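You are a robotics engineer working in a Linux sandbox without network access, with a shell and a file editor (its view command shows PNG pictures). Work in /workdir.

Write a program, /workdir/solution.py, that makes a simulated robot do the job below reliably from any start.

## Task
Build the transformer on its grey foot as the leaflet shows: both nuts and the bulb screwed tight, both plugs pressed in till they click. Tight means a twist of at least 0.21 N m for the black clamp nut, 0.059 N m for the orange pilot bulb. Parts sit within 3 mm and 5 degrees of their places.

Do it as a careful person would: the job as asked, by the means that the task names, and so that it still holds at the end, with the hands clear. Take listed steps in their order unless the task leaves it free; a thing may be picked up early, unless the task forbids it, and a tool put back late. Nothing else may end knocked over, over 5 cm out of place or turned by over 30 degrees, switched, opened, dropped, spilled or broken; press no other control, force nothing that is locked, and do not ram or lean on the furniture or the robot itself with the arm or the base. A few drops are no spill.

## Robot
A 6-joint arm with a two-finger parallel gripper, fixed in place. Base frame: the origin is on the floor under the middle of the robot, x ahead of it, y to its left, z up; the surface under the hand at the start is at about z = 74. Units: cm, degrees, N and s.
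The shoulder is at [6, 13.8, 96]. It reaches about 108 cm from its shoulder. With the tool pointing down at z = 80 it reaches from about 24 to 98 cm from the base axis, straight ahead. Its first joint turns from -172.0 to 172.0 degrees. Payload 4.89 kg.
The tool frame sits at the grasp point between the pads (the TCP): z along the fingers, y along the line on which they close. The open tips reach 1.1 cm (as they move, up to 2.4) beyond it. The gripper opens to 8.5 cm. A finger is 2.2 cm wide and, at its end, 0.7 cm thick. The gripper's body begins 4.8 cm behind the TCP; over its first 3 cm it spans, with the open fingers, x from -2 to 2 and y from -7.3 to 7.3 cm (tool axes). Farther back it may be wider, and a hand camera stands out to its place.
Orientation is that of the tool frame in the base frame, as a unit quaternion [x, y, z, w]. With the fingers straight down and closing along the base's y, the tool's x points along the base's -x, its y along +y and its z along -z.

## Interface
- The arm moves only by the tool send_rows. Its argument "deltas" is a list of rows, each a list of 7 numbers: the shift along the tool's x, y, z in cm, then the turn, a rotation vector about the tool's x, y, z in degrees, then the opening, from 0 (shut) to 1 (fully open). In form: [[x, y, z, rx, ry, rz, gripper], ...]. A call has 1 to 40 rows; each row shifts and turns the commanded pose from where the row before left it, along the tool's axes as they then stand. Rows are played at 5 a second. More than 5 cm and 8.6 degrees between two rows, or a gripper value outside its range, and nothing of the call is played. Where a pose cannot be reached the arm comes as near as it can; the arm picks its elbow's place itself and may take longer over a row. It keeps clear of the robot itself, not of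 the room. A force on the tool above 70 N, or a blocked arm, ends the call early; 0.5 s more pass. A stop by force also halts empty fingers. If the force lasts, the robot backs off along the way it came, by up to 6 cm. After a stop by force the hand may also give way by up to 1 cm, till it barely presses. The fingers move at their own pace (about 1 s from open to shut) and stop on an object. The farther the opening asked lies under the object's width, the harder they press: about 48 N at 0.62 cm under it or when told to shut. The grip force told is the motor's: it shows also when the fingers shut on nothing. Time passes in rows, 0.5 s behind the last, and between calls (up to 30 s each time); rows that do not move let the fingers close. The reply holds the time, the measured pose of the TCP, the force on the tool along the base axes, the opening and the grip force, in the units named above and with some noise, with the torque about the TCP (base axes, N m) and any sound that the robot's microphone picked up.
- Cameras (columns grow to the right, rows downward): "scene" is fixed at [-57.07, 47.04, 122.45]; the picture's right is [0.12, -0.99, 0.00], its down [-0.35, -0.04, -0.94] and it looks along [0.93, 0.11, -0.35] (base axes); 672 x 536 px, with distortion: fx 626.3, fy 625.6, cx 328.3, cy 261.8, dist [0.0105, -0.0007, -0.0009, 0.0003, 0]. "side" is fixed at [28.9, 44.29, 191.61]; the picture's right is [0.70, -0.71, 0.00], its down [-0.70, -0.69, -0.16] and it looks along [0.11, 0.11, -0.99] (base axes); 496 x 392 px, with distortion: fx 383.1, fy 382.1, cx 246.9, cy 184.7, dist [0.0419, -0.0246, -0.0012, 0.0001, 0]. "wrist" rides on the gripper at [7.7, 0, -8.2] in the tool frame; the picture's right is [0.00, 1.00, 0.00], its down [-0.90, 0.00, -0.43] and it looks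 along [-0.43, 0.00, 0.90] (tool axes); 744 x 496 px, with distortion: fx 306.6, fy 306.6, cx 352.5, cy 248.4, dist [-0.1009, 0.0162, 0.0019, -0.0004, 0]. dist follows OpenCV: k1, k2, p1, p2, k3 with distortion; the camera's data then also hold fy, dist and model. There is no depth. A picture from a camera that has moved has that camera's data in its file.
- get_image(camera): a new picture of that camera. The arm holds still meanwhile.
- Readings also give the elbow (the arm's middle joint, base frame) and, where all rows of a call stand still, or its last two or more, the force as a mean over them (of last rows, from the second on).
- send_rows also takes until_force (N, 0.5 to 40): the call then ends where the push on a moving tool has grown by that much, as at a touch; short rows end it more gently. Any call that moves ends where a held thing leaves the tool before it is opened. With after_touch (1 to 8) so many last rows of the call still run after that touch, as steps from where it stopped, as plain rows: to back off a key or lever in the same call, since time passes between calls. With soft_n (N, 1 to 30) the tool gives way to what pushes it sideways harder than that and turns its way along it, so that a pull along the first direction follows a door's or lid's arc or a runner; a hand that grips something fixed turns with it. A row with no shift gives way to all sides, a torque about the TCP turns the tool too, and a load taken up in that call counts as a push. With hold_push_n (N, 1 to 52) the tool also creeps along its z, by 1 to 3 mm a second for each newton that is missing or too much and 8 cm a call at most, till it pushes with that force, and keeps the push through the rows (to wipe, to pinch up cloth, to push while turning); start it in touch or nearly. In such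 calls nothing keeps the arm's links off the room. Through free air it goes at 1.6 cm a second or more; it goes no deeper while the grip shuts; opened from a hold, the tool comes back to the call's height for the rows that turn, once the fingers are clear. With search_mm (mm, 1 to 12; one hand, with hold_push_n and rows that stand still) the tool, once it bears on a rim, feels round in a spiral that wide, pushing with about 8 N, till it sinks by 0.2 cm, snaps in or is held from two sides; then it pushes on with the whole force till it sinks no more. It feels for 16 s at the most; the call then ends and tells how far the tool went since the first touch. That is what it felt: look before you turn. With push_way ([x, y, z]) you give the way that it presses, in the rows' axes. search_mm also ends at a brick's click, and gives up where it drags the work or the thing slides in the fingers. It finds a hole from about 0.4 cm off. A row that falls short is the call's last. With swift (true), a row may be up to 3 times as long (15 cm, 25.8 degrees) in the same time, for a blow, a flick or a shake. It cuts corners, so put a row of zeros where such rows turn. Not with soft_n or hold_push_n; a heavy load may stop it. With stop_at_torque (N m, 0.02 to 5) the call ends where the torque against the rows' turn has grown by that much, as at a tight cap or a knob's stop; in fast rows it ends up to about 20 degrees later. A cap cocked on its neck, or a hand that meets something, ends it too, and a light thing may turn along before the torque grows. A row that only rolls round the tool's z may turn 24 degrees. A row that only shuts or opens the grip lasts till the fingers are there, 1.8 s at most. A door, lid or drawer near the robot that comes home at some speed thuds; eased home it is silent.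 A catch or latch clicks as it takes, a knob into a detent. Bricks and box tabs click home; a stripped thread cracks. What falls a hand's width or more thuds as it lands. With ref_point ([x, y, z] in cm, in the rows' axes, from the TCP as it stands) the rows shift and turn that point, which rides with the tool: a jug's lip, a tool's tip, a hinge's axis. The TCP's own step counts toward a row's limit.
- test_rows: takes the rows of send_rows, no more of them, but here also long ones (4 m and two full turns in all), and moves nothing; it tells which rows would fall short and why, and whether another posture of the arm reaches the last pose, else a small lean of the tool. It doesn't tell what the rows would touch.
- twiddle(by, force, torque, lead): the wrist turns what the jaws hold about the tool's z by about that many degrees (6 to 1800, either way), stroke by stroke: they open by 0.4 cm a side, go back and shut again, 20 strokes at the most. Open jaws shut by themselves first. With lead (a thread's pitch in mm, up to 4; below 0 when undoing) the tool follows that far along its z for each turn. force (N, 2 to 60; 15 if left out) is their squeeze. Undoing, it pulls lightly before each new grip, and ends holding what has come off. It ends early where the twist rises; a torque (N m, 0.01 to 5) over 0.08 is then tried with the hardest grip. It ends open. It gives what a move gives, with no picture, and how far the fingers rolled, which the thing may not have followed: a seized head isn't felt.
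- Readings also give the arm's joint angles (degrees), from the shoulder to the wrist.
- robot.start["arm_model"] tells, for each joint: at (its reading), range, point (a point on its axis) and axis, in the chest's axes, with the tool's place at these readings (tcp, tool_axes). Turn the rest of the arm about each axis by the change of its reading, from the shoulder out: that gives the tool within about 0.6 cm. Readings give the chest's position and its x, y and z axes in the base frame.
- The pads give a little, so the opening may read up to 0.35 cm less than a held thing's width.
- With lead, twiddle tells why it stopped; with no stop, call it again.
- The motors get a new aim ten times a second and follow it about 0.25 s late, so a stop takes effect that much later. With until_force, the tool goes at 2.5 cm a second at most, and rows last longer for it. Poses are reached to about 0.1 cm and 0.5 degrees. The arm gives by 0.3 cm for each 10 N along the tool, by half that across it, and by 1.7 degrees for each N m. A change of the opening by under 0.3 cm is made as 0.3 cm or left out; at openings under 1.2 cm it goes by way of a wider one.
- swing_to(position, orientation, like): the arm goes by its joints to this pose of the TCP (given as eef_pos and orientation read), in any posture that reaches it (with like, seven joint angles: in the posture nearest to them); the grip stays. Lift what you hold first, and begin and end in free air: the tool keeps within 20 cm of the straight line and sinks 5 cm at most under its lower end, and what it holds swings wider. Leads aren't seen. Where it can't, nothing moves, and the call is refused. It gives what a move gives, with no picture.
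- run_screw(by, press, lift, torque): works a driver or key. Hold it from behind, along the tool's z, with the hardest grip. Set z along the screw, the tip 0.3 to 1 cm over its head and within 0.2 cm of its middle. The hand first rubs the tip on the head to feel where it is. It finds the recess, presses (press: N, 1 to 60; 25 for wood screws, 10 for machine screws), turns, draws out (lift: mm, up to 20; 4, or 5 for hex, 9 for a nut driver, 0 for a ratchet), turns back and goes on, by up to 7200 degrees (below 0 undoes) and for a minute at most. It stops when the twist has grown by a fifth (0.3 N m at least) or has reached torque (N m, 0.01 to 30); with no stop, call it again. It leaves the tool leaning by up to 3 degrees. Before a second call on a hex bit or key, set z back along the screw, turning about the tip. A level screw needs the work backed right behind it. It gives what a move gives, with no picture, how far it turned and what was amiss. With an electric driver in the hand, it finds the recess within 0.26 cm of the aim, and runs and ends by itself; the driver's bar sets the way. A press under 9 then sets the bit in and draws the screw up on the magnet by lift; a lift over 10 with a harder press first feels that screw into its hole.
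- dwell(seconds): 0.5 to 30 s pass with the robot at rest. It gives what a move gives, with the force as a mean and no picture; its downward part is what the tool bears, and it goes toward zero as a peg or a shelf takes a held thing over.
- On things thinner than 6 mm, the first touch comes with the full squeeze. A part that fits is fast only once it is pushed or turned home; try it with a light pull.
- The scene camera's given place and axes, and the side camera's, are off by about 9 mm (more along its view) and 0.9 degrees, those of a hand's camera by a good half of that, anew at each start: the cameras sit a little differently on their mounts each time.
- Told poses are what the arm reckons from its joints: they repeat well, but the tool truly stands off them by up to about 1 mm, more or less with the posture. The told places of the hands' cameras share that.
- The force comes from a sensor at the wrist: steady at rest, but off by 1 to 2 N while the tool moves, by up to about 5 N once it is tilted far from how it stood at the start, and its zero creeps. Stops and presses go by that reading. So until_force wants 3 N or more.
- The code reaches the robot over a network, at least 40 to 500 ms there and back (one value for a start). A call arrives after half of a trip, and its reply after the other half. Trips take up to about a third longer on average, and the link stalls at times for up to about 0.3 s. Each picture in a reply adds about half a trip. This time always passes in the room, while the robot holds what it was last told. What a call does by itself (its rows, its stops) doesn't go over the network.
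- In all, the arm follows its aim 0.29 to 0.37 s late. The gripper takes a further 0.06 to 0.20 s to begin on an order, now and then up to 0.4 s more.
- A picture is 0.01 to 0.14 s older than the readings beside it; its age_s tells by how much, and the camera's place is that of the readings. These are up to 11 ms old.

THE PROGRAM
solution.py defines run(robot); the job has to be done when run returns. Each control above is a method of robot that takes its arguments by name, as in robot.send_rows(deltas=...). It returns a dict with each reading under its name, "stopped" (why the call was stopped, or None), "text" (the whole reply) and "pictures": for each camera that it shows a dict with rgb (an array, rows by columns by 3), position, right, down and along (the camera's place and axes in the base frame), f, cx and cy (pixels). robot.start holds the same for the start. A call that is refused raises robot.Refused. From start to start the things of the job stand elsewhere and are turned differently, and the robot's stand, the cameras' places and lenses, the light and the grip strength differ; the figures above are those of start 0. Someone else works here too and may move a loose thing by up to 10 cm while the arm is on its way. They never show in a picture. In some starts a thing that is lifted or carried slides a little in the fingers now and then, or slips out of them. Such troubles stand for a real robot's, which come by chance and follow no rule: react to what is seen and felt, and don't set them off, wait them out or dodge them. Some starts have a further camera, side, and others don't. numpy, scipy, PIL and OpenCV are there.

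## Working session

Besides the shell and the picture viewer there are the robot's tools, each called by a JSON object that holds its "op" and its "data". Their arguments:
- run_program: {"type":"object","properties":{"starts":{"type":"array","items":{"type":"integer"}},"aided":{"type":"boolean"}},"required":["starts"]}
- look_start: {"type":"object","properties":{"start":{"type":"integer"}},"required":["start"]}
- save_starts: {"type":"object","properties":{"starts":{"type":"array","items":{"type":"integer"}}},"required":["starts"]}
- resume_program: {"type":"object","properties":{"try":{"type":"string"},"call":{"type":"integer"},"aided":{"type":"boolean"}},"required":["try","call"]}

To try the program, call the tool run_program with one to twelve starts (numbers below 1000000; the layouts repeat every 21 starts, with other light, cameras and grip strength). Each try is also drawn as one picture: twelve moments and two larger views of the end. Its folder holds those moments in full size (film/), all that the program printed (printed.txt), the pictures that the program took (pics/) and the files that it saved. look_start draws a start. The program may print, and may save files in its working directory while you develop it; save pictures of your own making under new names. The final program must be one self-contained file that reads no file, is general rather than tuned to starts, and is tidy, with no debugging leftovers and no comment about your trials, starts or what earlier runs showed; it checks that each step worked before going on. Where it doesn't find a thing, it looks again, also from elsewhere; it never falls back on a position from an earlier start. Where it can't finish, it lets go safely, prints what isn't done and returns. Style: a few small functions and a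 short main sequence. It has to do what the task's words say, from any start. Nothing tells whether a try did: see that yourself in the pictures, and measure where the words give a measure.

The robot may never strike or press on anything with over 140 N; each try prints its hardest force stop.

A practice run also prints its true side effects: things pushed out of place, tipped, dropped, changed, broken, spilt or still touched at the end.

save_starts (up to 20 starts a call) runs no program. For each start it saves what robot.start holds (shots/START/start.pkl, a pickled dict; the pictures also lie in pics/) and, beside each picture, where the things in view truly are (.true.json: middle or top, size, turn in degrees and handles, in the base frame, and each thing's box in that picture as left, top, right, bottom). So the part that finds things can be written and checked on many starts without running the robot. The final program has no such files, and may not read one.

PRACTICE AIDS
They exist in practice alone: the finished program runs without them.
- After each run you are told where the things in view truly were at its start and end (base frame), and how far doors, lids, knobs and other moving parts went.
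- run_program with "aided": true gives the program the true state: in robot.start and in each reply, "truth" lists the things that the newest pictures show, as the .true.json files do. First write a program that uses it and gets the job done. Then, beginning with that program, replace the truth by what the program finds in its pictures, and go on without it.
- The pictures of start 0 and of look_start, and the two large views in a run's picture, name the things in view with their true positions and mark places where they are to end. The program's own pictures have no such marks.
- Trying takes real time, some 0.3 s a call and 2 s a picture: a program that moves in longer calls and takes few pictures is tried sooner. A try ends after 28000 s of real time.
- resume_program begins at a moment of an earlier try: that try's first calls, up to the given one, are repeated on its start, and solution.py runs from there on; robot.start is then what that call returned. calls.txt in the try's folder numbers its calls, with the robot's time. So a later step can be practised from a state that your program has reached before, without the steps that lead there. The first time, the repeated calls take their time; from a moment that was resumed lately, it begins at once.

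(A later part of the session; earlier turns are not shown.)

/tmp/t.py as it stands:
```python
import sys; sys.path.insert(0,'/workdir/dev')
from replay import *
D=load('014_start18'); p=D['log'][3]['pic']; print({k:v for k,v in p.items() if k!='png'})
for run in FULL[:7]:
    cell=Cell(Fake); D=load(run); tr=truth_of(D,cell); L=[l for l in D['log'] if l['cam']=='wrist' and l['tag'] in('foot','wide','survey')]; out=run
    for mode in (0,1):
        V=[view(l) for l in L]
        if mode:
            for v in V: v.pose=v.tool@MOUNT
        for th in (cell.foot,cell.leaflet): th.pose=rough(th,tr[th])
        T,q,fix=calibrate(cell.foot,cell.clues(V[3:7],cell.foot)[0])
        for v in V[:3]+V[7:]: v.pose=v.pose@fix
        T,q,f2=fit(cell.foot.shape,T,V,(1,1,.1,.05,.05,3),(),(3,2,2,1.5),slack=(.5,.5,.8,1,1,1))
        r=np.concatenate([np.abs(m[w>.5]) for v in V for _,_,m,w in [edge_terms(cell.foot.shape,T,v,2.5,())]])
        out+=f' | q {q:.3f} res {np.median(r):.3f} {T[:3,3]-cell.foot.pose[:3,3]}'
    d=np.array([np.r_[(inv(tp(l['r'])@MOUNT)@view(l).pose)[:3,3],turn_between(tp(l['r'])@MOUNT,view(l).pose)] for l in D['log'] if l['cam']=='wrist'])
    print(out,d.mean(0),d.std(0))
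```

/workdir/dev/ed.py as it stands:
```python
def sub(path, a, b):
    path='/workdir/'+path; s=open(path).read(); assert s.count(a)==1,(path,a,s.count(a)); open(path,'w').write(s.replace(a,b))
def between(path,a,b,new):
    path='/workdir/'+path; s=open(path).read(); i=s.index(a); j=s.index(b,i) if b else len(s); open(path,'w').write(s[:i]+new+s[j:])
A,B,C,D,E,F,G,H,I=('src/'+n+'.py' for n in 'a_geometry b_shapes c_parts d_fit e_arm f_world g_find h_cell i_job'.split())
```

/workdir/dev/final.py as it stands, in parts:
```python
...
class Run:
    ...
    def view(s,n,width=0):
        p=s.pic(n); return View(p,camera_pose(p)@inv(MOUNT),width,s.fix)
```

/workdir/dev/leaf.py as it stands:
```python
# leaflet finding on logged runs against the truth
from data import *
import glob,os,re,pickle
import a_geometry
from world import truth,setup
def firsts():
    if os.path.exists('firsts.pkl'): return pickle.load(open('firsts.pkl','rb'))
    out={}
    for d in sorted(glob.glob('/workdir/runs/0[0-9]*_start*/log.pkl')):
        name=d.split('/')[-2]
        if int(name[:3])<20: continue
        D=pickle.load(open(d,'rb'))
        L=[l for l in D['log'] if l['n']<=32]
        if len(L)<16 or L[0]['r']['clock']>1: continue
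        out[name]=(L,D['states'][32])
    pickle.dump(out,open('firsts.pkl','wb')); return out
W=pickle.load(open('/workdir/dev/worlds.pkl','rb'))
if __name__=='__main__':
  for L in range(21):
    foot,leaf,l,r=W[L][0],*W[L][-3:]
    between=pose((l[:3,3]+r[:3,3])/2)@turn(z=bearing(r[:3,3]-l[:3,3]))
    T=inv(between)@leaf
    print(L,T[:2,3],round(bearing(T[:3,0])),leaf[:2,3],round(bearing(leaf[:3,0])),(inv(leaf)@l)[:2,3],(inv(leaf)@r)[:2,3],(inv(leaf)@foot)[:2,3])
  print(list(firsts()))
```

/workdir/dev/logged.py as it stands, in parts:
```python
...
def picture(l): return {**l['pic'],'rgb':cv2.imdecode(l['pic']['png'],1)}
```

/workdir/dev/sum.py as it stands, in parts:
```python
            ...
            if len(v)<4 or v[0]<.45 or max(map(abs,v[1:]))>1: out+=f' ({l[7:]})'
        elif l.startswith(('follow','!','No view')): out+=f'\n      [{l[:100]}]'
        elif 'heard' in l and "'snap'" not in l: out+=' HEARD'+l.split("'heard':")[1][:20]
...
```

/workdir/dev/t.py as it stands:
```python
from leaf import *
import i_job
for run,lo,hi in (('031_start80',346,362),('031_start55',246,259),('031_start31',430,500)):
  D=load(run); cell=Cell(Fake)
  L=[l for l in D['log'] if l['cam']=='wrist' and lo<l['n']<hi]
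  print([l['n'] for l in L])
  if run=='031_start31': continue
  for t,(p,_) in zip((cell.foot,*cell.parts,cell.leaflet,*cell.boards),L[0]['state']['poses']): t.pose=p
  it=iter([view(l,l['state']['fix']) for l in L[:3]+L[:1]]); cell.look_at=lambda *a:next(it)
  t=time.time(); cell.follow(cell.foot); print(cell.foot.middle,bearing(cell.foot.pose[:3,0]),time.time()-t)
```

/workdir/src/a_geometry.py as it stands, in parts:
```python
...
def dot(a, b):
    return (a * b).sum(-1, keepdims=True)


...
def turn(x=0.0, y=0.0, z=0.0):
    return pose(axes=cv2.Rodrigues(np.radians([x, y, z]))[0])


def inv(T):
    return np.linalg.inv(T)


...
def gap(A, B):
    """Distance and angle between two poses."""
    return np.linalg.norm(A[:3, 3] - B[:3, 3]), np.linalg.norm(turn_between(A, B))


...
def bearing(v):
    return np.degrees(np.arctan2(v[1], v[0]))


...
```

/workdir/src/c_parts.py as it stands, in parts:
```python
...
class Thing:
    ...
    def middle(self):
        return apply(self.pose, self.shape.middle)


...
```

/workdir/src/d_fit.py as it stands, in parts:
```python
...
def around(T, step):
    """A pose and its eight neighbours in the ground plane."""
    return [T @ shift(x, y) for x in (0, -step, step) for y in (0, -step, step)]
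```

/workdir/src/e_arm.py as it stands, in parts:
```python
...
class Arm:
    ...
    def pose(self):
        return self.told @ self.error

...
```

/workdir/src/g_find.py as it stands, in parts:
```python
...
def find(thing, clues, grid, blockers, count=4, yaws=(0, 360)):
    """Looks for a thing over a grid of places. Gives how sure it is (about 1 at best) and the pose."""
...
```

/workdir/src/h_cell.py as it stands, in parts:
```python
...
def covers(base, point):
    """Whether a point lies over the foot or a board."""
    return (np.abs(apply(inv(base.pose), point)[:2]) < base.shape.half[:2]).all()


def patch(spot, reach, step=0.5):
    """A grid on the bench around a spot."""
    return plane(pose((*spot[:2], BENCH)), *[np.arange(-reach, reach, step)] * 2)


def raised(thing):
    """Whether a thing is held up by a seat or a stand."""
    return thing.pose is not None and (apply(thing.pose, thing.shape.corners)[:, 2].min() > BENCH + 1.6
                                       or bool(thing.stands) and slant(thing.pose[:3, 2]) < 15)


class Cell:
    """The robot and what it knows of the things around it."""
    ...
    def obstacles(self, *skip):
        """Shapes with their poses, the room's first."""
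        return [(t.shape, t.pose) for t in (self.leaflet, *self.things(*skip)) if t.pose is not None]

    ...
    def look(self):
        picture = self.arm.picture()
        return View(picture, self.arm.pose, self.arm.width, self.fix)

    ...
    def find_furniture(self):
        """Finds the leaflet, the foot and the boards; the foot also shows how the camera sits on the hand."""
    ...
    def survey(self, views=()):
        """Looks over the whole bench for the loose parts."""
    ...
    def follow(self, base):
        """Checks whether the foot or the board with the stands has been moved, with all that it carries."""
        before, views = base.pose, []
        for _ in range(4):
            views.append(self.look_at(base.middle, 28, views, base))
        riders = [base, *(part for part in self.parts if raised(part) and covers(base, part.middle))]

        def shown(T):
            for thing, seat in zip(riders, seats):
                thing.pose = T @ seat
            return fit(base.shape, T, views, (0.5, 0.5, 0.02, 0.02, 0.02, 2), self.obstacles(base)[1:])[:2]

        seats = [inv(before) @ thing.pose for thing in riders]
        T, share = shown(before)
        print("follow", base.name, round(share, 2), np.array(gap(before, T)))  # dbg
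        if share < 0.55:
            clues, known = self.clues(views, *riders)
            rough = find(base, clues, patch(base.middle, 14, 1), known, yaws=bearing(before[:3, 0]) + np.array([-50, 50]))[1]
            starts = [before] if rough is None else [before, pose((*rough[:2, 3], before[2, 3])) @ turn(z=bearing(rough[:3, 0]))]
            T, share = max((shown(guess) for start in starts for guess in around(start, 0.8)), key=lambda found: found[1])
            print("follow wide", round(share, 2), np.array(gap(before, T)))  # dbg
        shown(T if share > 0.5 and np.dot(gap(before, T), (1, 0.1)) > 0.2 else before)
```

```bash
cd /workdir/dev && python - <<'E'
from ed import *
between(H,'''        riders = [base, *(part''',None,'''        riders = {part: inv(before) @ part.pose for part in (base, *self.parts) if part is base or raised(part) and covers(base, part.middle)}

        def put(T):
            for thing, seat in riders.items():
                thing.pose = T @ seat

        def fitted(T):
            put(T)
            return fit(base.shape, T, views, (0.5, 0.5, 0.02, 0.02, 0.02, 2), self.obstacles(base)[1:])[:2]

        T, share = fitted(before)
        print("follow", base.name, round(share, 2), np.array(gap(before, T)))  # dbg
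        if share < 0.55:
            clues, known = self.clues(views, *riders)
            rough = find(base, clues, patch(base.middle, 14, 1), known, yaws=bearing(before[:3, 0]) + np.array([-50, 50]))[1]
            starts = [before] if rough is None else [before, pose((*rough[:2, 3], before[2, 3])) @ turn(z=bearing(rough[:3, 0]))]
            T, share = max((fitted(guess) for start in starts for guess in around(start, 0.8)), key=lambda found: found[1])
            print("follow wide", round(share, 2), np.array(gap(before, T)))  # dbg
        put(T if share > 0.45 and np.dot(gap(before, T), (1, 0.1)) > 0.2 else before)
''')
s=open('sum.py').read()
s=s.replace("elif l.startswith(('follow','!','No view'))","elif l.startswith('watch'):\n            v=[float(x) for x in re.findall(r'-?\\d+\\.\\d*',l)]; out+=f' W{np.hypot(*v[-3:-1]):.2f}'*int(np.hypot(*v[-3:-1])>.06)\n        elif l.startswith(('follow wide','!','No view'))")
open('sum.py','w').write(s)
E
OMP_NUM_THREADS=1 python t.py; cat > t2.py <<'E'
from leaf import *
F=firsts(); Ls,S=F['031_start40']; L=[l for l in Ls if l['cam']=='wrist' and l['n']>0]
cell=Cell(Fake); it=iter(L); cell.travel=lambda T:None
cell.look=lambda:view(next(it),cell.fix); cell.look_at=lambda *a,**k:cell.look()
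class R: start={'pictures':{'scene':picture([l for l in Ls if l['cam']=='scene'][0])}}
cell.arm.robot=R
t=time.time(); cell.survey(cell.find_furniture()); print(time.time()-t,*(f'{p.name} {p.middle.round(1) if p.pose is not None else None};' for p in (cell.foot,*cell.parts,*cell.boards)),cell.leaflet.pose[:3,3])
E
OMP_NUM_THREADS=1 python t2.py; OMP_NUM_THREADS=1 python sim.py 3
```

```text
[348, 350, 352, 354, 356, 358, 360]
follow foot 0.31 [0.24 1.07]
follow wide 0.52 [1.45 1.59]
[33.05 56.99 81.37] 98.01948450687047 5.9751551151275635
[248, 250, 252, 253, 255, 258]
follow foot 0.81 [0.01 0.11]
[59.55 45.52 81.39] -126.20997466933265 0.10013771057128906
[431, 433, 435, 437, 439, 441, 443, 445, 447, 453, 455, 457, 459, 461, 463, 465, 467, 469, 471, 473, 475, 477, 479, 485, 487, 489, 491, 493, 495, 497, 499]
39.80105257034302 foot [ 52.8 -50.1  81.4]; core [ 59.6 -29.3  78.8]; blue coil [ 44.1 -41.   76.6]; red coil [ 19.2 -39.2  76.7]; yoke [ 47.4 -20.8  75. ]; saddle [ 80.8 -17.5  75.6]; bar [ 85.2 -26.1  76.1]; nut [ 60.2 -58.3  74.8]; nut [ 19.6 -89.8  75.2]; plug [ 28.  -90.3  75. ]; holder [ 32.3 -45.2  75. ]; bulb [ 29.  -61.7  75.9]; board [ 73.9 -21.9  74.8]; board [ 29.9 -72.6  75.2]; [ 70.96 -68.09  74.  ]
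L3 |park B11/0c0.8(22s) S60/30c0.7 |core 0/0 |blue 0/0 |red  0/0 |yoke 0/0 |sadd 19/0c1.5 |bar 2/0 |nut 1/0 |nut 7/8 |plug 58/37c3.0 |hold B32/34c3.0(14s)q20 52/37c3.0 |bulb 7/8
```

{"op": "run_program", "data": {"starts": [40,63,80,31,22,44,27,28]}}

```text
start 40: the program ran to its end; ended at 1149 s after 394 calls; force stops 0; side effects: none; picture: runs/032_start40/film.png
truly, at the start (base frame, cm): transformer foot middle [52.9, -50.1, 81.3], turned -135.0 degrees; iron core middle [59.7, -29.3, 78.8], turned -57.0 degrees; blue coil middle [44.2, -40.9, 76.6], turned 120.0 degrees; red coil middle [19.3, -39.1, 76.6], turned -119.0 degrees; iron yoke middle [47.5, -20.8, 75.0], turned 62.0 degrees; rubber saddle middle [80.8, -17.5, 75.6], turned -13.0 degrees; clamp bar middle [85.2, -26.1, 76.2], turned -110.0 degrees; black clamp nut middle [19.8, -89.8, 74.8], turned 20.0 degrees; black clamp nut middle [60.3, -58.3, 74.8], turned -131.0 degrees; yellow link plug middle [28.1, -90.3, 74.9], turned 14.0 degrees; white bulb holder middle [32.4, -45.2, 74.9], turned -70.0 degrees; orange pilot bulb middle [29.1, -61.7, 75.8], turned -70.0 degrees; left transformer parts board middle [74.0, -21.9, 74.8], turned -110.0 degrees
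truly, at the end (base frame, cm): transformer foot middle [52.9, -50.1, 81.3], turned -135.0 degrees; iron core middle [53.6, -50.8, 79.7], turned -135.0 degrees; blue coil middle [54.7, -47.0, 80.4], turned -136.0 degrees; red coil middle [49.7, -51.8, 80.4], turned -137.0 degrees; iron yoke middle [53.6, -50.8, 84.6], turned 45.0 degrees; rubber saddle middle [53.6, -50.9, 85.5], turned -135.0 degrees; clamp bar middle [53.6, -50.7, 86.7], turned -135.0 degrees; black clamp nut middle [47.8, -56.6, 88.0], turned 22.0 degrees; black clamp nut middle [59.4, -45.0, 88.0], turned -164.0 degrees; yellow link plug middle [52.6, -44.8, 79.8], turned 44.0 degrees; white bulb holder middle [47.6, -49.6, 80.3], turned 43.0 degrees; orange pilot bulb middle [47.6, -49.6, 83.2], turned 129.0 degrees; right transformer parts board middle [30.1, -72.5, 75.2], turned -127.0 degrees; transformer leaflet middle [70.8, -67.9, 87.3], turned -135.0 degrees; left transformer parts board middle [74.0, -21.9, 74.8], turned -110.0 degrees

start 63: the program ran to its end; ended at 1217 s after 431 calls; force stops 0; side effects: none; picture: runs/032_start63/film.png
truly, at the start (base frame, cm): transformer foot middle [42.7, 56.8, 81.3], turned -53.0 degrees; iron core middle [23.5, 50.5, 77.9], turned 16.0 degrees; blue coil middle [19.1, 61.0, 77.5], turned -131.0 degrees; red coil middle [80.1, 37.7, 77.3], turned 42.0 degrees; iron yoke middle [9.8, 85.1, 75.9], turned -60.0 degrees; rubber saddle middle [37.0, 89.8, 74.7], turned -59.0 degrees; clamp bar middle [25.2, 86.7, 76.2], turned -33.0 degrees; black clamp nut middle [83.5, 24.4, 74.8], turned 83.0 degrees; black clamp nut middle [76.1, 48.0, 74.8], turned -61.0 degrees; yellow link plug middle [29.6, 46.0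, 74.9], turned 73.0 degrees; white bulb holder middle [60.7, 51.5, 74.9], turned -153.0 degrees; orange pilot bulb middle [63.7, 15.0, 75.8], turned -14.0 degrees; right transformer parts board middle [64.4, 27.1, 75.2], turned -32.0 degrees; transformer leaflet middle [60.4, 71.6, 87.3], turned -44.0 degrees
truly, at the end (base frame, cm): transformer foot middle [42.7, 56.8, 81.3], turned -53.0 degrees; iron core middle [43.5, 57.4, 79.7], turned 126.0 degrees; blue coil middle [39.8, 59.0, 80.4], turned -54.0 degrees; red coil middle [43.9, 53.4, 80.4], turned -55.0 degrees; iron yoke middle [43.5, 57.4, 84.6], turned -53.0 degrees; rubber saddle middle [43.5, 57.5, 85.5], turned -53.0 degrees; clamp bar middle [43.4, 57.4, 86.7], turned -53.0 degrees; black clamp nut middle [48.4, 50.8, 88.0], turned 136.0 degrees; black clamp nut middle [38.6, 64.0, 88.0], turned 45.0 degrees; yellow link plug middle [37.3, 57.3, 79.8], turned 126.0 degrees; white bulb holder middle [41.4, 51.7, 80.3], turned 125.0 degrees; orange pilot bulb middle [41.4, 51.7, 83.2], turned -134.0 degrees; transformer leaflet middle [60.4, 71.6, 87.3], turned -44.0 degrees; left transformer parts board middle [18.6, 76.6, 74.8], turned -33.0 degrees; right transformer parts board middle [64.3, 27.1, 75.2], turned -33.0 degrees

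start 80: the program ran to its end; ended at 1593 s after 476 calls; force stops 1, the hardest at 70 N; side effects: none; picture: runs/032_start80/film.png
truly, at the start (base frame, cm): transformer foot middle [33.2, 58.6, 81.3], turned 99.0 degrees; iron core middle [-14.5, 58.3, 75.0], turned 124.0 degrees; blue coil middle [9.0, 84.8, 76.6], turned -62.0 degrees; red coil middle [46.5, 37.9, 76.6], turned 125.0 degrees; iron yoke middle [13.6, 39.0, 75.5], turned 113.0 degrees; rubber saddle middle [-3.2, 58.2, 75.6], turned -8.0 degrees; clamp bar middle [2.3, 68.8, 76.2], turned 9.0 degrees; black clamp nut middle [66.3, 84.5, 74.8], turned 69.0 degrees; black clamp nut middle [79.9, 72.2, 75.0], turned 19.0 degrees; yellow link plug middle [60.5, 43.7, 75.8], turned -173.0 degrees; white bulb holder middle [49.7, 56.3, 74.9], turned -111.0 degrees; orange pilot bulb middle [57.9, 65.8, 75.8], turned 44.0 degrees; left transformer parts board middle [4.1, 56.9, 74.8], turned 9.0 degrees
truly, at the end (base frame, cm): transformer foot middle [33.2, 58.6, 81.3], turned 99.0 degrees; iron core middle [32.2, 58.4, 79.7], turned 100.0 degrees; blue coil middle [34.7, 55.3, 80.4], turned 99.0 degrees; red coil middle [33.5, 62.2, 80.4], turned 98.0 degrees; iron yoke middle [32.2, 58.4, 84.6], turned 100.0 degrees; rubber saddle middle [32.2, 58.3, 85.5], turned -80.0 degrees; clamp bar middle [32.2, 58.3, 86.7], turned 99.0 degrees; black clamp nut middle [33.5, 50.3, 88.0], turned 101.0 degrees; black clamp nut middle [30.8, 66.5, 88.0], turned 98.0 degrees; yellow link plug middle [37.7, 55.8, 79.8], turned -81.0 degrees; white bulb holder middle [36.5, 62.6, 80.3], turned -82.0 degrees; orange pilot bulb middle [36.6, 62.6, 83.2], turned -105.0 degrees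; transformer leaflet middle [38.0, 83.1, 87.3], turned 0.0 degrees; left transformer parts board middle [4.1, 56.9, 74.8], turned 9.0 degrees; right transformer parts board middle [70.0, 53.7, 75.2], turned 6.0 degrees

start 31: the program ran to its end; ended at 1366 s after 475 calls; force stops 0; side effects: none; picture: runs/032_start31/film.png
truly, at the start (base frame, cm): transformer foot middle [63.2, -7.6, 81.3], turned -63.0 degrees; iron core middle [66.8, 44.8, 77.9], turned 177.0 degrees; blue coil middle [58.8, 18.4, 77.5], turned 163.0 degrees; red coil middle [71.3, -51.0, 77.5], turned 120.0 degrees; iron yoke middle [51.2, 20.4, 75.9], turned -100.0 degrees; rubber saddle middle [46.6, 31.0, 75.6], turned -171.0 degrees; clamp bar middle [73.7, 28.2, 76.2], turned -94.0 degrees; black clamp nut middle [80.1, -45.9, 74.8], turned 97.0 degrees; black clamp nut middle [59.2, -57.2, 75.3], turned -92.0 degrees; yellow link plug middle [43.4, -47.4, 74.9], turned -28.0 degrees; white bulb holder middle [56.5, -49.0, 75.9], turned 165.0 degrees; orange pilot bulb middle [75.8, -28.3, 74.9], turned 66.0 degrees; right transformer parts board middle [61.5, -43.6, 75.2], turned -84.0 degrees
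truly, at the end (base frame, cm): transformer foot middle [63.2, -7.6, 81.3], turned -63.0 degrees; iron core middle [64.0, -7.2, 79.7], turned 117.0 degrees; blue coil middle [60.7, -5.0, 80.4], turned -63.0 degrees; red coil middle [63.9, -11.2, 80.4], turned -63.0 degrees; iron yoke middle [63.9, -7.2, 84.6], turned 117.0 degrees; rubber saddle middle [63.9, -7.2, 85.5], turned 117.0 degrees; clamp bar middle [64.1, -7.2, 86.7], turned 117.0 degrees; black clamp nut middle [60.3, 0.1, 88.0], turned 39.0 degrees; black clamp nut middle [67.8, -14.5, 88.0], turned -62.0 degrees; yellow link plug middle [58.0, -6.3, 79.8], turned 117.0 degrees; white bulb holder middle [61.2, -12.6, 80.3], turned 117.0 degrees; orange pilot bulb middle [61.2, -12.7, 83.2], turned -42.0 degrees; transformer leaflet middle [88.3, -7.9, 87.3], turned -90.0 degrees; right transformer parts board middle [61.5, -43.6, 75.2], turned -84.0 degrees
! Trouble: the plug does not go in.

start 22: the program ran to its end; ended at 1436 s after 477 calls; force stops 1, the hardest at 70 N; side effects: none; picture: runs/032_start22/film.png
truly, at the start (base frame, cm): transformer foot middle [64.6, -7.0, 81.3], turned 104.0 degrees; iron core middle [86.0, 20.7, 77.9], turned -164.0 degrees; blue coil middle [58.5, 18.7, 77.5], turned -118.0 degrees; red coil middle [53.5, -30.9, 77.5], turned -27.0 degrees; iron yoke middle [49.0, 20.3, 75.9], turned -83.0 degrees; rubber saddle middle [43.5, 40.2, 74.7], turned -67.0 degrees; clamp bar middle [74.0, 31.4, 76.2], turned -75.0 degrees; black clamp nut middle [47.8, -55.1, 75.7], turned 154.0 degrees; black clamp nut middle [75.7, -40.0, 75.7], turned -83.0 degrees; yellow link plug middle [71.4, -56.2, 74.9], turned -82.0 degrees;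 white bulb holder middle [56.8, -60.6, 74.9], turned -131.0 degrees; orange pilot bulb middle [61.3, -51.3, 75.8], turned 129.0 degrees; transformer leaflet middle [88.1, -8.0, 87.3], turned -90.0 degrees; right transformer parts board middle [59.9, -42.5, 75.2], turned -77.0 degrees
truly, at the end (base frame, cm): transformer foot middle [64.6, -7.0, 81.3], turned 104.0 degrees; iron core middle [63.6, -7.3, 79.7], turned 104.0 degrees; blue coil middle [66.4, -10.2, 80.4], turned 104.0 degrees; red coil middle [64.6, -3.4, 80.4], turned 103.0 degrees; iron yoke middle [63.6, -7.2, 84.6], turned 103.0 degrees; rubber saddle middle [63.6, -7.2, 85.5], turned 104.0 degrees; clamp bar middle [63.6, -7.3, 86.7], turned -76.0 degrees; black clamp nut middle [61.6, 0.7, 88.0], turned -169.0 degrees; black clamp nut middle [65.6, -15.2, 88.0], turned -139.0 degrees; yellow link plug middle [69.3, -9.5, 79.8], turned 104.0 degrees; white bulb holder middle [67.6, -2.7, 80.3], turned 103.0 degrees; orange pilot bulb middle [67.5, -2.7, 83.2], turned -127.0 degrees; transformer leaflet middle [88.1, -8.0, 87.3], turned -90.0 degrees; left transformer parts board middle [62.4, 28.3, 74.8], turned -75.0 degrees
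! Trouble: the bulb is not home.

start 44: the program ran to its end; ended at 1351 s after 448 calls; force stops 0; side effects: none; picture: runs/032_start44/film.png
truly, at the start (base frame, cm): transformer foot middle [73.4, 28.5, 81.3], turned -32.0 degrees; iron core middle [46.7, 33.3, 78.8], turned 41.0 degrees; blue coil middle [51.3, 16.9, 76.6], turned 155.0 degrees; red coil middle [86.3, -14.3, 77.3], turned -161.0 degrees; iron yoke middle [63.2, 41.5, 75.0], turned -158.0 degrees; rubber saddle middle [28.4, 55.2, 74.7], turned -26.0 degrees; clamp bar middle [53.1, 55.5, 76.2], turned -44.0 degrees; black clamp nut middle [63.8, 15.5, 74.8], turned -157.0 degrees; black clamp nut middle [109.2, 25.4, 74.8], turned -169.0 degrees; yellow link plug middle [64.2, 0.8, 74.9], turned -108.0 degrees; white bulb holder middle [82.8, 2.2, 75.1], turned 66.0 degrees; orange pilot bulb middle [87.2, -4.6, 75.8], turned 36.0 degrees; left transformer parts board middle [44.7, 46.9, 74.8], turned -44.0 degrees
truly, at the end (base frame, cm): transformer foot middle [73.4, 28.5, 81.3], turned -32.0 degrees; iron core middle [74.0, 29.4, 79.7], turned -32.0 degrees; blue coil middle [69.9, 29.5, 80.4], turned -32.0 degrees; red coil middle [75.8, 25.8, 80.4], turned -34.0 degrees; iron yoke middle [74.0, 29.4, 84.6], turned 148.0 degrees; rubber saddle middle [73.9, 29.4, 85.5], turned -32.0 degrees; clamp bar middle [73.9, 29.4, 86.7], turned -32.0 degrees; black clamp nut middle [80.9, 25.0, 88.0], turned 154.0 degrees; black clamp nut middle [66.9, 33.7, 88.0], turned -148.0 degrees; yellow link plug middle [68.3, 26.9, 79.8], turned 148.0 degrees; white bulb holder middle [74.2, 23.3, 80.3], turned 146.0 degrees; orange pilot bulb middle [74.2, 23.3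, 83.2], turned -179.0 degrees; transformer leaflet middle [88.5, 44.2, 87.3], turned -44.0 degrees; right transformer parts board middle [98.0, -1.2, 75.2], turned -35.0 degrees; left transformer parts board middle [44.7, 46.9, 74.8], turned -44.0 degrees
! Trouble: the arm stopped on its way: stopped in row 4: the held thing left the tool; the commanded pose is now the measured one.

start 27: the program ran to its end; ended at 1154 s after 422 calls; force stops 0; side effects: none; picture: runs/032_start27/film.png
truly, at the start (base frame, cm): transformer foot middle [40.1, 60.5, 81.3], turned -3.0 degrees; iron core middle [29.6, 42.4, 77.9], turned -54.0 degrees; blue coil middle [-4.0, 40.0, 77.2], turned -30.0 degrees; red coil middle [54.3, 32.2, 76.6], turned -29.0 degrees; iron yoke middle [15.8, 55.4, 75.9], turned -6.0 degrees; rubber saddle middle [17.2, 69.2, 75.2], turned 80.0 degrees; clamp bar middle [4.3, 71.1, 76.2], turned 10.0 degrees; black clamp nut middle [68.8, 58.7, 75.7], turned -39.0 degrees; black clamp nut middle [94.2, 54.4, 75.7], turned 81.0 degrees; yellow link plug middle [45.3, 45.9, 74.9], turned -171.0 degrees; white bulb holder middle [70.4, 50.3, 75.8], turned 98.0 degrees; orange pilot bulb middle [56.8, 55.0, 74.9], turned 153.0 degrees; left transformer parts board middle [6.3, 59.2, 74.8], turned 10.0 degrees; transformer leaflet middle [44.1, 81.6, 87.3], turned 1.0 degrees
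truly, at the end (base frame, cm): transformer foot middle [40.1, 60.5, 81.3], turned -3.0 degrees; iron core middle [40.1, 61.6, 79.7], turned 177.0 degrees; blue coil middle [36.5, 59.7, 80.4], turned -3.0 degrees; red coil middle [43.4, 59.4, 80.4], turned -5.0 degrees; iron yoke middle [40.1, 61.6, 84.6], turned -3.0 degrees; rubber saddle middle [40.1, 61.6, 85.5], turned -3.0 degrees; clamp bar middle [40.2, 61.5, 86.7], turned -3.0 degrees; black clamp nut middle [31.9, 62.0, 88.0], turned -81.0 degrees; black clamp nut middle [48.3, 61.1, 88.0], turned 23.0 degrees; yellow link plug middle [36.3, 56.7, 79.8], turned 177.0 degrees; white bulb holder middle [43.2, 56.4, 80.3], turned 175.0 degrees; orange pilot bulb middle [43.2, 56.4, 83.2], turned -128.0 degrees; transformer leaflet middle [44.1, 81.6, 87.3], turned 1.0 degrees; right transformer parts board middle [79.1, 59.0, 75.2], turned 26.0 degrees; left transformer parts board middle [6.3, 59.2, 74.8], turned 10.0 degrees

start 28: the program ran to its end; ended at 324 s after 147 calls; force stops 0; side effects: none; picture: runs/032_start28/film.png
truly, at the start (base frame, cm): transformer foot middle [42.0, 58.8, 81.3], turned 84.0 degrees; iron core middle [-0.7, 32.5, 77.9], turned 158.0 degrees; blue coil middle [11.1, 38.2, 77.5], turned -124.0 degrees; red coil middle [66.9, 48.8, 77.5], turned -9.0 degrees; iron yoke middle [-6.1, 50.6, 75.9], turned 37.0 degrees; rubber saddle middle [19.7, 68.9, 74.7], turned 17.0 degrees; clamp bar middle [3.2, 65.9, 76.2], turned -2.0 degrees; black clamp nut middle [82.1, 67.8, 75.7], turned 64.0 degrees; black clamp nut middle [82.1, 35.8, 74.8], turned 97.0 degrees; yellow link plug middle [55.9, 38.1, 74.9], turned 126.0 degrees; white bulb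 holder middle [64.1, 66.5, 75.8], turned -136.0 degrees; orange pilot bulb middle [84.8, 48.6, 75.8], turned 165.0 degrees
truly, at the end (base frame, cm): transformer foot middle [42.0, 58.8, 81.3], turned 84.0 degrees; iron core middle [-0.7, 32.5, 77.9], turned 158.0 degrees; blue coil middle [11.1, 38.2, 77.5], turned -124.0 degrees; red coil middle [66.9, 48.8, 77.5], turned -9.0 degrees; iron yoke middle [-6.1, 50.6, 75.9], turned 37.0 degrees; rubber saddle middle [19.7, 68.9, 74.7], turned 17.0 degrees; clamp bar middle [3.2, 65.9, 76.2], turned -2.0 degrees; black clamp nut middle [82.1, 67.8, 75.7], turned 64.0 degrees; black clamp nut middle [82.1, 35.8, 74.8], turned 97.0 degrees; yellow link plug middle [55.9, 38.1, 74.9], turned 126.0 degrees; white bulb holder middle [64.1, 66.5, 75.8], turned -136.0 degrees; orange pilot bulb middle [80.6, 49.9, 76.7], turned -155.0 degrees
! Trouble: the arm stopped on its way: out of reach.
! Trouble: the arm stopped on its way: out of reach.
! Trouble: the arm stopped on its way: out of reach.
! Trouble: the arm stopped on its way: out of reach.
! GAVE UP core
```

```bash
cd /workdir && python dev/sum.py 032; sed -n '/== core/,$p' runs/032_start28/log.txt | grep -v ' pic ' | cut -c1-260 | head -24
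```

```text
032_start22: | park@32 SL44 f0.02 | core@60 L0 | blue@82 L0 | red@104 L12 | yoke@126 L1 | sadd@148 L3 low0.5 low0.56 | bar@170 L8 | nut@192 L1 T0.41 | nut@230 L0 T0.31 | plug@274 SL46 L6 d0.5 s0.4 r0.3 d0.8 s0.1 | hold@335 SL46 L0 d0.2 s-0.1 off0.17 | bulb@387 L0 low0.54 f-0.13 low0.54 off0.15 T0.1
      [! Trouble: the bulb is not home.] T0.19 off0.20 | end@477 t=1570
032_start27: | park@32 SL51 f0.09 | core@60 L0 | blue@82 L7 | red@104 L0 | yoke@126 L2 | sadd@148 L19 slid low0.62 | bar@170 L2 slid f0.08 d1.0 s-0.0 | nut@196 L1 (nut 0.96 [ 3.9  -3.69  0.01]) L0 T0.34 | nut@245 L30 T0.39 | plug@283 BL1 L51 off0.15 | hold@332 BL1 L52 d0.3 s-0.1 | bulb@382 L22 slid f-0.36 T0.1 | end@422 t=1317
032_start28: | park@32 BL11 SL62 f0.06 low0.59 | core@79 (core 0.36 [ -1.22 -15.82   0.62])
      [! Trouble: the arm stopped on its way: out of reach.]
      [! Trouble: the arm stopped on its way: out of reach.] (core 0.41 [  0.34 -15.79   0.53])
      [! Trouble: the arm stopped on its way: out of reach.]
      [! Trouble: the arm stopped on its way: out of reach.]
      [! GAVE UP core] | end@147 t=395
032_start31: | park@32 BL18 SL57 low0.64 f-0.06 low0.53 | core@79 L0 | blue@101 L0 | red@123 L0 | yoke@145 L1 | sadd@167 L5 low0.59 low0.63 | bar@189 L5 d1.7 s-0.0 | nut@212 L2 T0.33 | nut@254 L10 T0.37 | plug@292 L38 d0.5 s0.3 r0.3 slid f0.01 d0.8 s0.4 r0.4 d0.8 s0.4 r0.4
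      [! Trouble: the plug does not go in.] L46 d0.9 s0.0 off0.16 off0.16 | hold@400 L51 d0.5 s-0.0 | bulb@433 L0 slid f-0.11 low0.59 d0.4 s-0.1 off0.22 T0.13 | end@475 t=1588
032_start40: | park@32 SL52 slid f-0.17 | core@61 L0 | blue@83 L0 | red@105 L0 | yoke@127 L2 | sadd@149 L2 | bar@171 L6 d1.1 s0.0 | nut@194 L1 T0.35 | nut@232 L9 T0.3 | plug@270 BL15 L44 d0.3 s0.1 | hold@320 L46 d0.4 s-0.1 | bulb@353 L0 slid f0.01 T0.11 | end@394 t=1326
032_start44: | park@32 BL3 SL58 slid f-0.12 | core@79 L0 | blue@101 L0 | red@123 L9 slid f-0.07 | yoke@148 L3
      [! Trouble: the arm stopped on its way: stopped in row 4: the held thing left the tool; the commanded] (yoke 0.69 [-0.61  1.22  0.14]) L8 | sadd@194 L2 slid | bar@216 L3 | nut@238 BL52 L1 T0.43 | nut@294 L1 T0.39 | plug@336 L46 | hold@368 L26 slid f0.05 slid f-0.02 d0.3 s0.0 | bulb@407 L15 slid f-0.27 off0.23 T0.11 | end@448 t=1523
032_start63: | park@32 SL58 slid f0.07 | core@60 L0 | blue@82 L0 | red@104 L6 | yoke@126 L3 slid | sadd@148 BL16 L1 low0.52 low0.48 | bar@187 L9 | nut@209 L1 T0.38 | nut@247 L2 slid f-0.09 T0.3 | plug@288 L45 s-0.0 off0.21 off0.18 | hold@332 BL0 L44 slid f-0.04 d0.6 s0.3 r0.1 off0.22 | bulb@387 L0 low0.59 f-0.15 slid f-0.13 T0.1 | end@431 t=1421
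032_start80: | park@32 SL43 f0.19 d1.0 s-0.0 | core@61 BL37 L0 | blue@100 BL8 L0 | red@139 L0 slid f-0.06 | yoke@164 L8 | sadd@186 L2 low0.56 low0.58 off0.19 | bar@219 L4 d0.5 s-0.1 | nut@242 BL53 L1 T0.32 | nut@297 L37 T0.32 | plug@335 L44 slid f0.07 d0.4 s0.3 r-0.0 | hold@373 BL0 L46 d0.4 s-0.1 off0.22 off0.22 | bulb@434 L0 low0.56 f-0.04 low0.55 d0.5 s-0.1 off0.26 T0.11 | end@476 t=1728
== core 79 t=287
  #80 189s 22  p=-1.79 37.11 90.36 F=-1.8 -0.6 -0.1 M=0.02 -0.18 0.04 w=2.64/0  
  #82 193s 18  p=-1.61 37.35 90.36 F=-1.1 -0.6 0.5 M=0.10 -0.15 0.06 w=2.64/0  
locate core 0.36 [ -1.22 -15.82   0.62]
  #84 198s 18  p=18.29 7.54 98.12 F=1.3 1.9 -0.3 M=-0.16 0.20 0.14 w=2.64/0  {'out of reach, approached as far as the arm can': "row 14 (row 14: the arm would meet the robot's body; short by 1.2 cm and 6.0 degrees)"}
! Trouble: the arm stopped on its way: out of reach.
  #85 199s 2  p=18.29 7.54 98.12 F=1.4 1.7 -0.4 M=-0.16 0.26 0.14 w=2.64/0  
  #86 201s 5  p=21.27 7.66 102.15 F=1.6 1.6 -0.4 M=-0.13 0.29 0.10 w=2.64/0  
  #87 202s 3 until_force=25 p=21.27 7.66 103.13 F=1.0 1.7 -0.8 M=-0.14 0.23 0.12 w=2.64/0  
  #88 204s 2 until_force=10 p=21.27 7.66 103.13 F=1.1 1.7 -0.8 M=-0.15 0.21 0.13 w=2.64/0  
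  #89 208s 16  p=43.62 57.99 99.69 F=0.1 0.7 0.1 M=0.04 0.01 0.01 w=2.64/0  
  #91 211s 10  p=32.07 56.50 96.51 F=-0.9 -1.1 2.7 M=-0.02 0.15 0.08 w=2.64/0  
  #93 214s 10  p=46.84 64.93 97.77 F=-0.6 -0.2 -0.2 M=-0.11 0.12 -0.02 w=2.64/0 q3=26.0/25.9  
  #95 218s 18  p=38.76 51.89 97.93 F=0.2 0.1 1.5 M=-0.10 0.11 0.02 w=2.64/0  
follow foot 0.83 [0.02 0.06]
  #97 222s 16  p=20.30 4.99 98.34 F=2.0 2.0 -0.5 M=-0.16 0.34 0.18 w=2.64/0  {'out of reach, approached as far as the arm can': "row 13 (row 13: the arm would meet the robot's body; short by 0.6 cm and 1.0 degrees)"}
! Trouble: the arm stopped on its way: out of reach.
  #98 223s 2  p=20.31 4.98 98.35 F=2.2 1.9 -0.7 M=-0.15 0.35 0.18 w=2.64/0  
  #99 225s 5  p=22.95 4.37 102.48 F=1.4 1.5 -0.5 M=-0.11 0.26 0.14 w=2.69/0  
  #100 226s 3 until_force=25 p=22.97 4.40 103.46 F=1.9 1.3 -0.5 M=-0.09 0.30 0.11 w=2.64/0  
  #101 228s 2 until_force=10 p=22.97 4.40 103.45 F=1.9 1.5 -0.6 M=-0.12 0.27 0.12 w=2.64/0  
  #102 232s 17  p=43.63 57.94 99.63 F=-0.1 0.5 -0.4 M=0.07 0.01 0.01 w=2.64/0  
  #104 235s 10  p=32.11 56.53 96.47 F=-1.3 -1.4 3.0 M=0.04 0.18 0.12 w=2.64/0  
  #106 238s 10  p=46.77 65.05 97.74 F=-0.9 -0.3 -0.2 M=-0.03 0.00 0.01 w=2.64/0 q3=25.5/25.4  
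```

```bash
cd /workdir && ls && wc -l src/* && cat src/header.txt src/a_geometry.py src/b_shapes.py src/c_parts.py
```

```text
build.py
dev
pics
runs
shots
solution.py
src
start0
truth.py
v
      0 src/__pycache__
     87 src/a_geometry.py
    152 src/b_shapes.py
    106 src/c_parts.py
    134 src/d_fit.py
    118 src/e_arm.py
    233 src/f_world.py
    238 src/g_find.py
    248 src/h_cell.py
      5 src/header.txt
    386 src/i_job.py
   1707 totalwc: src/__pycache__: Is a directory
```

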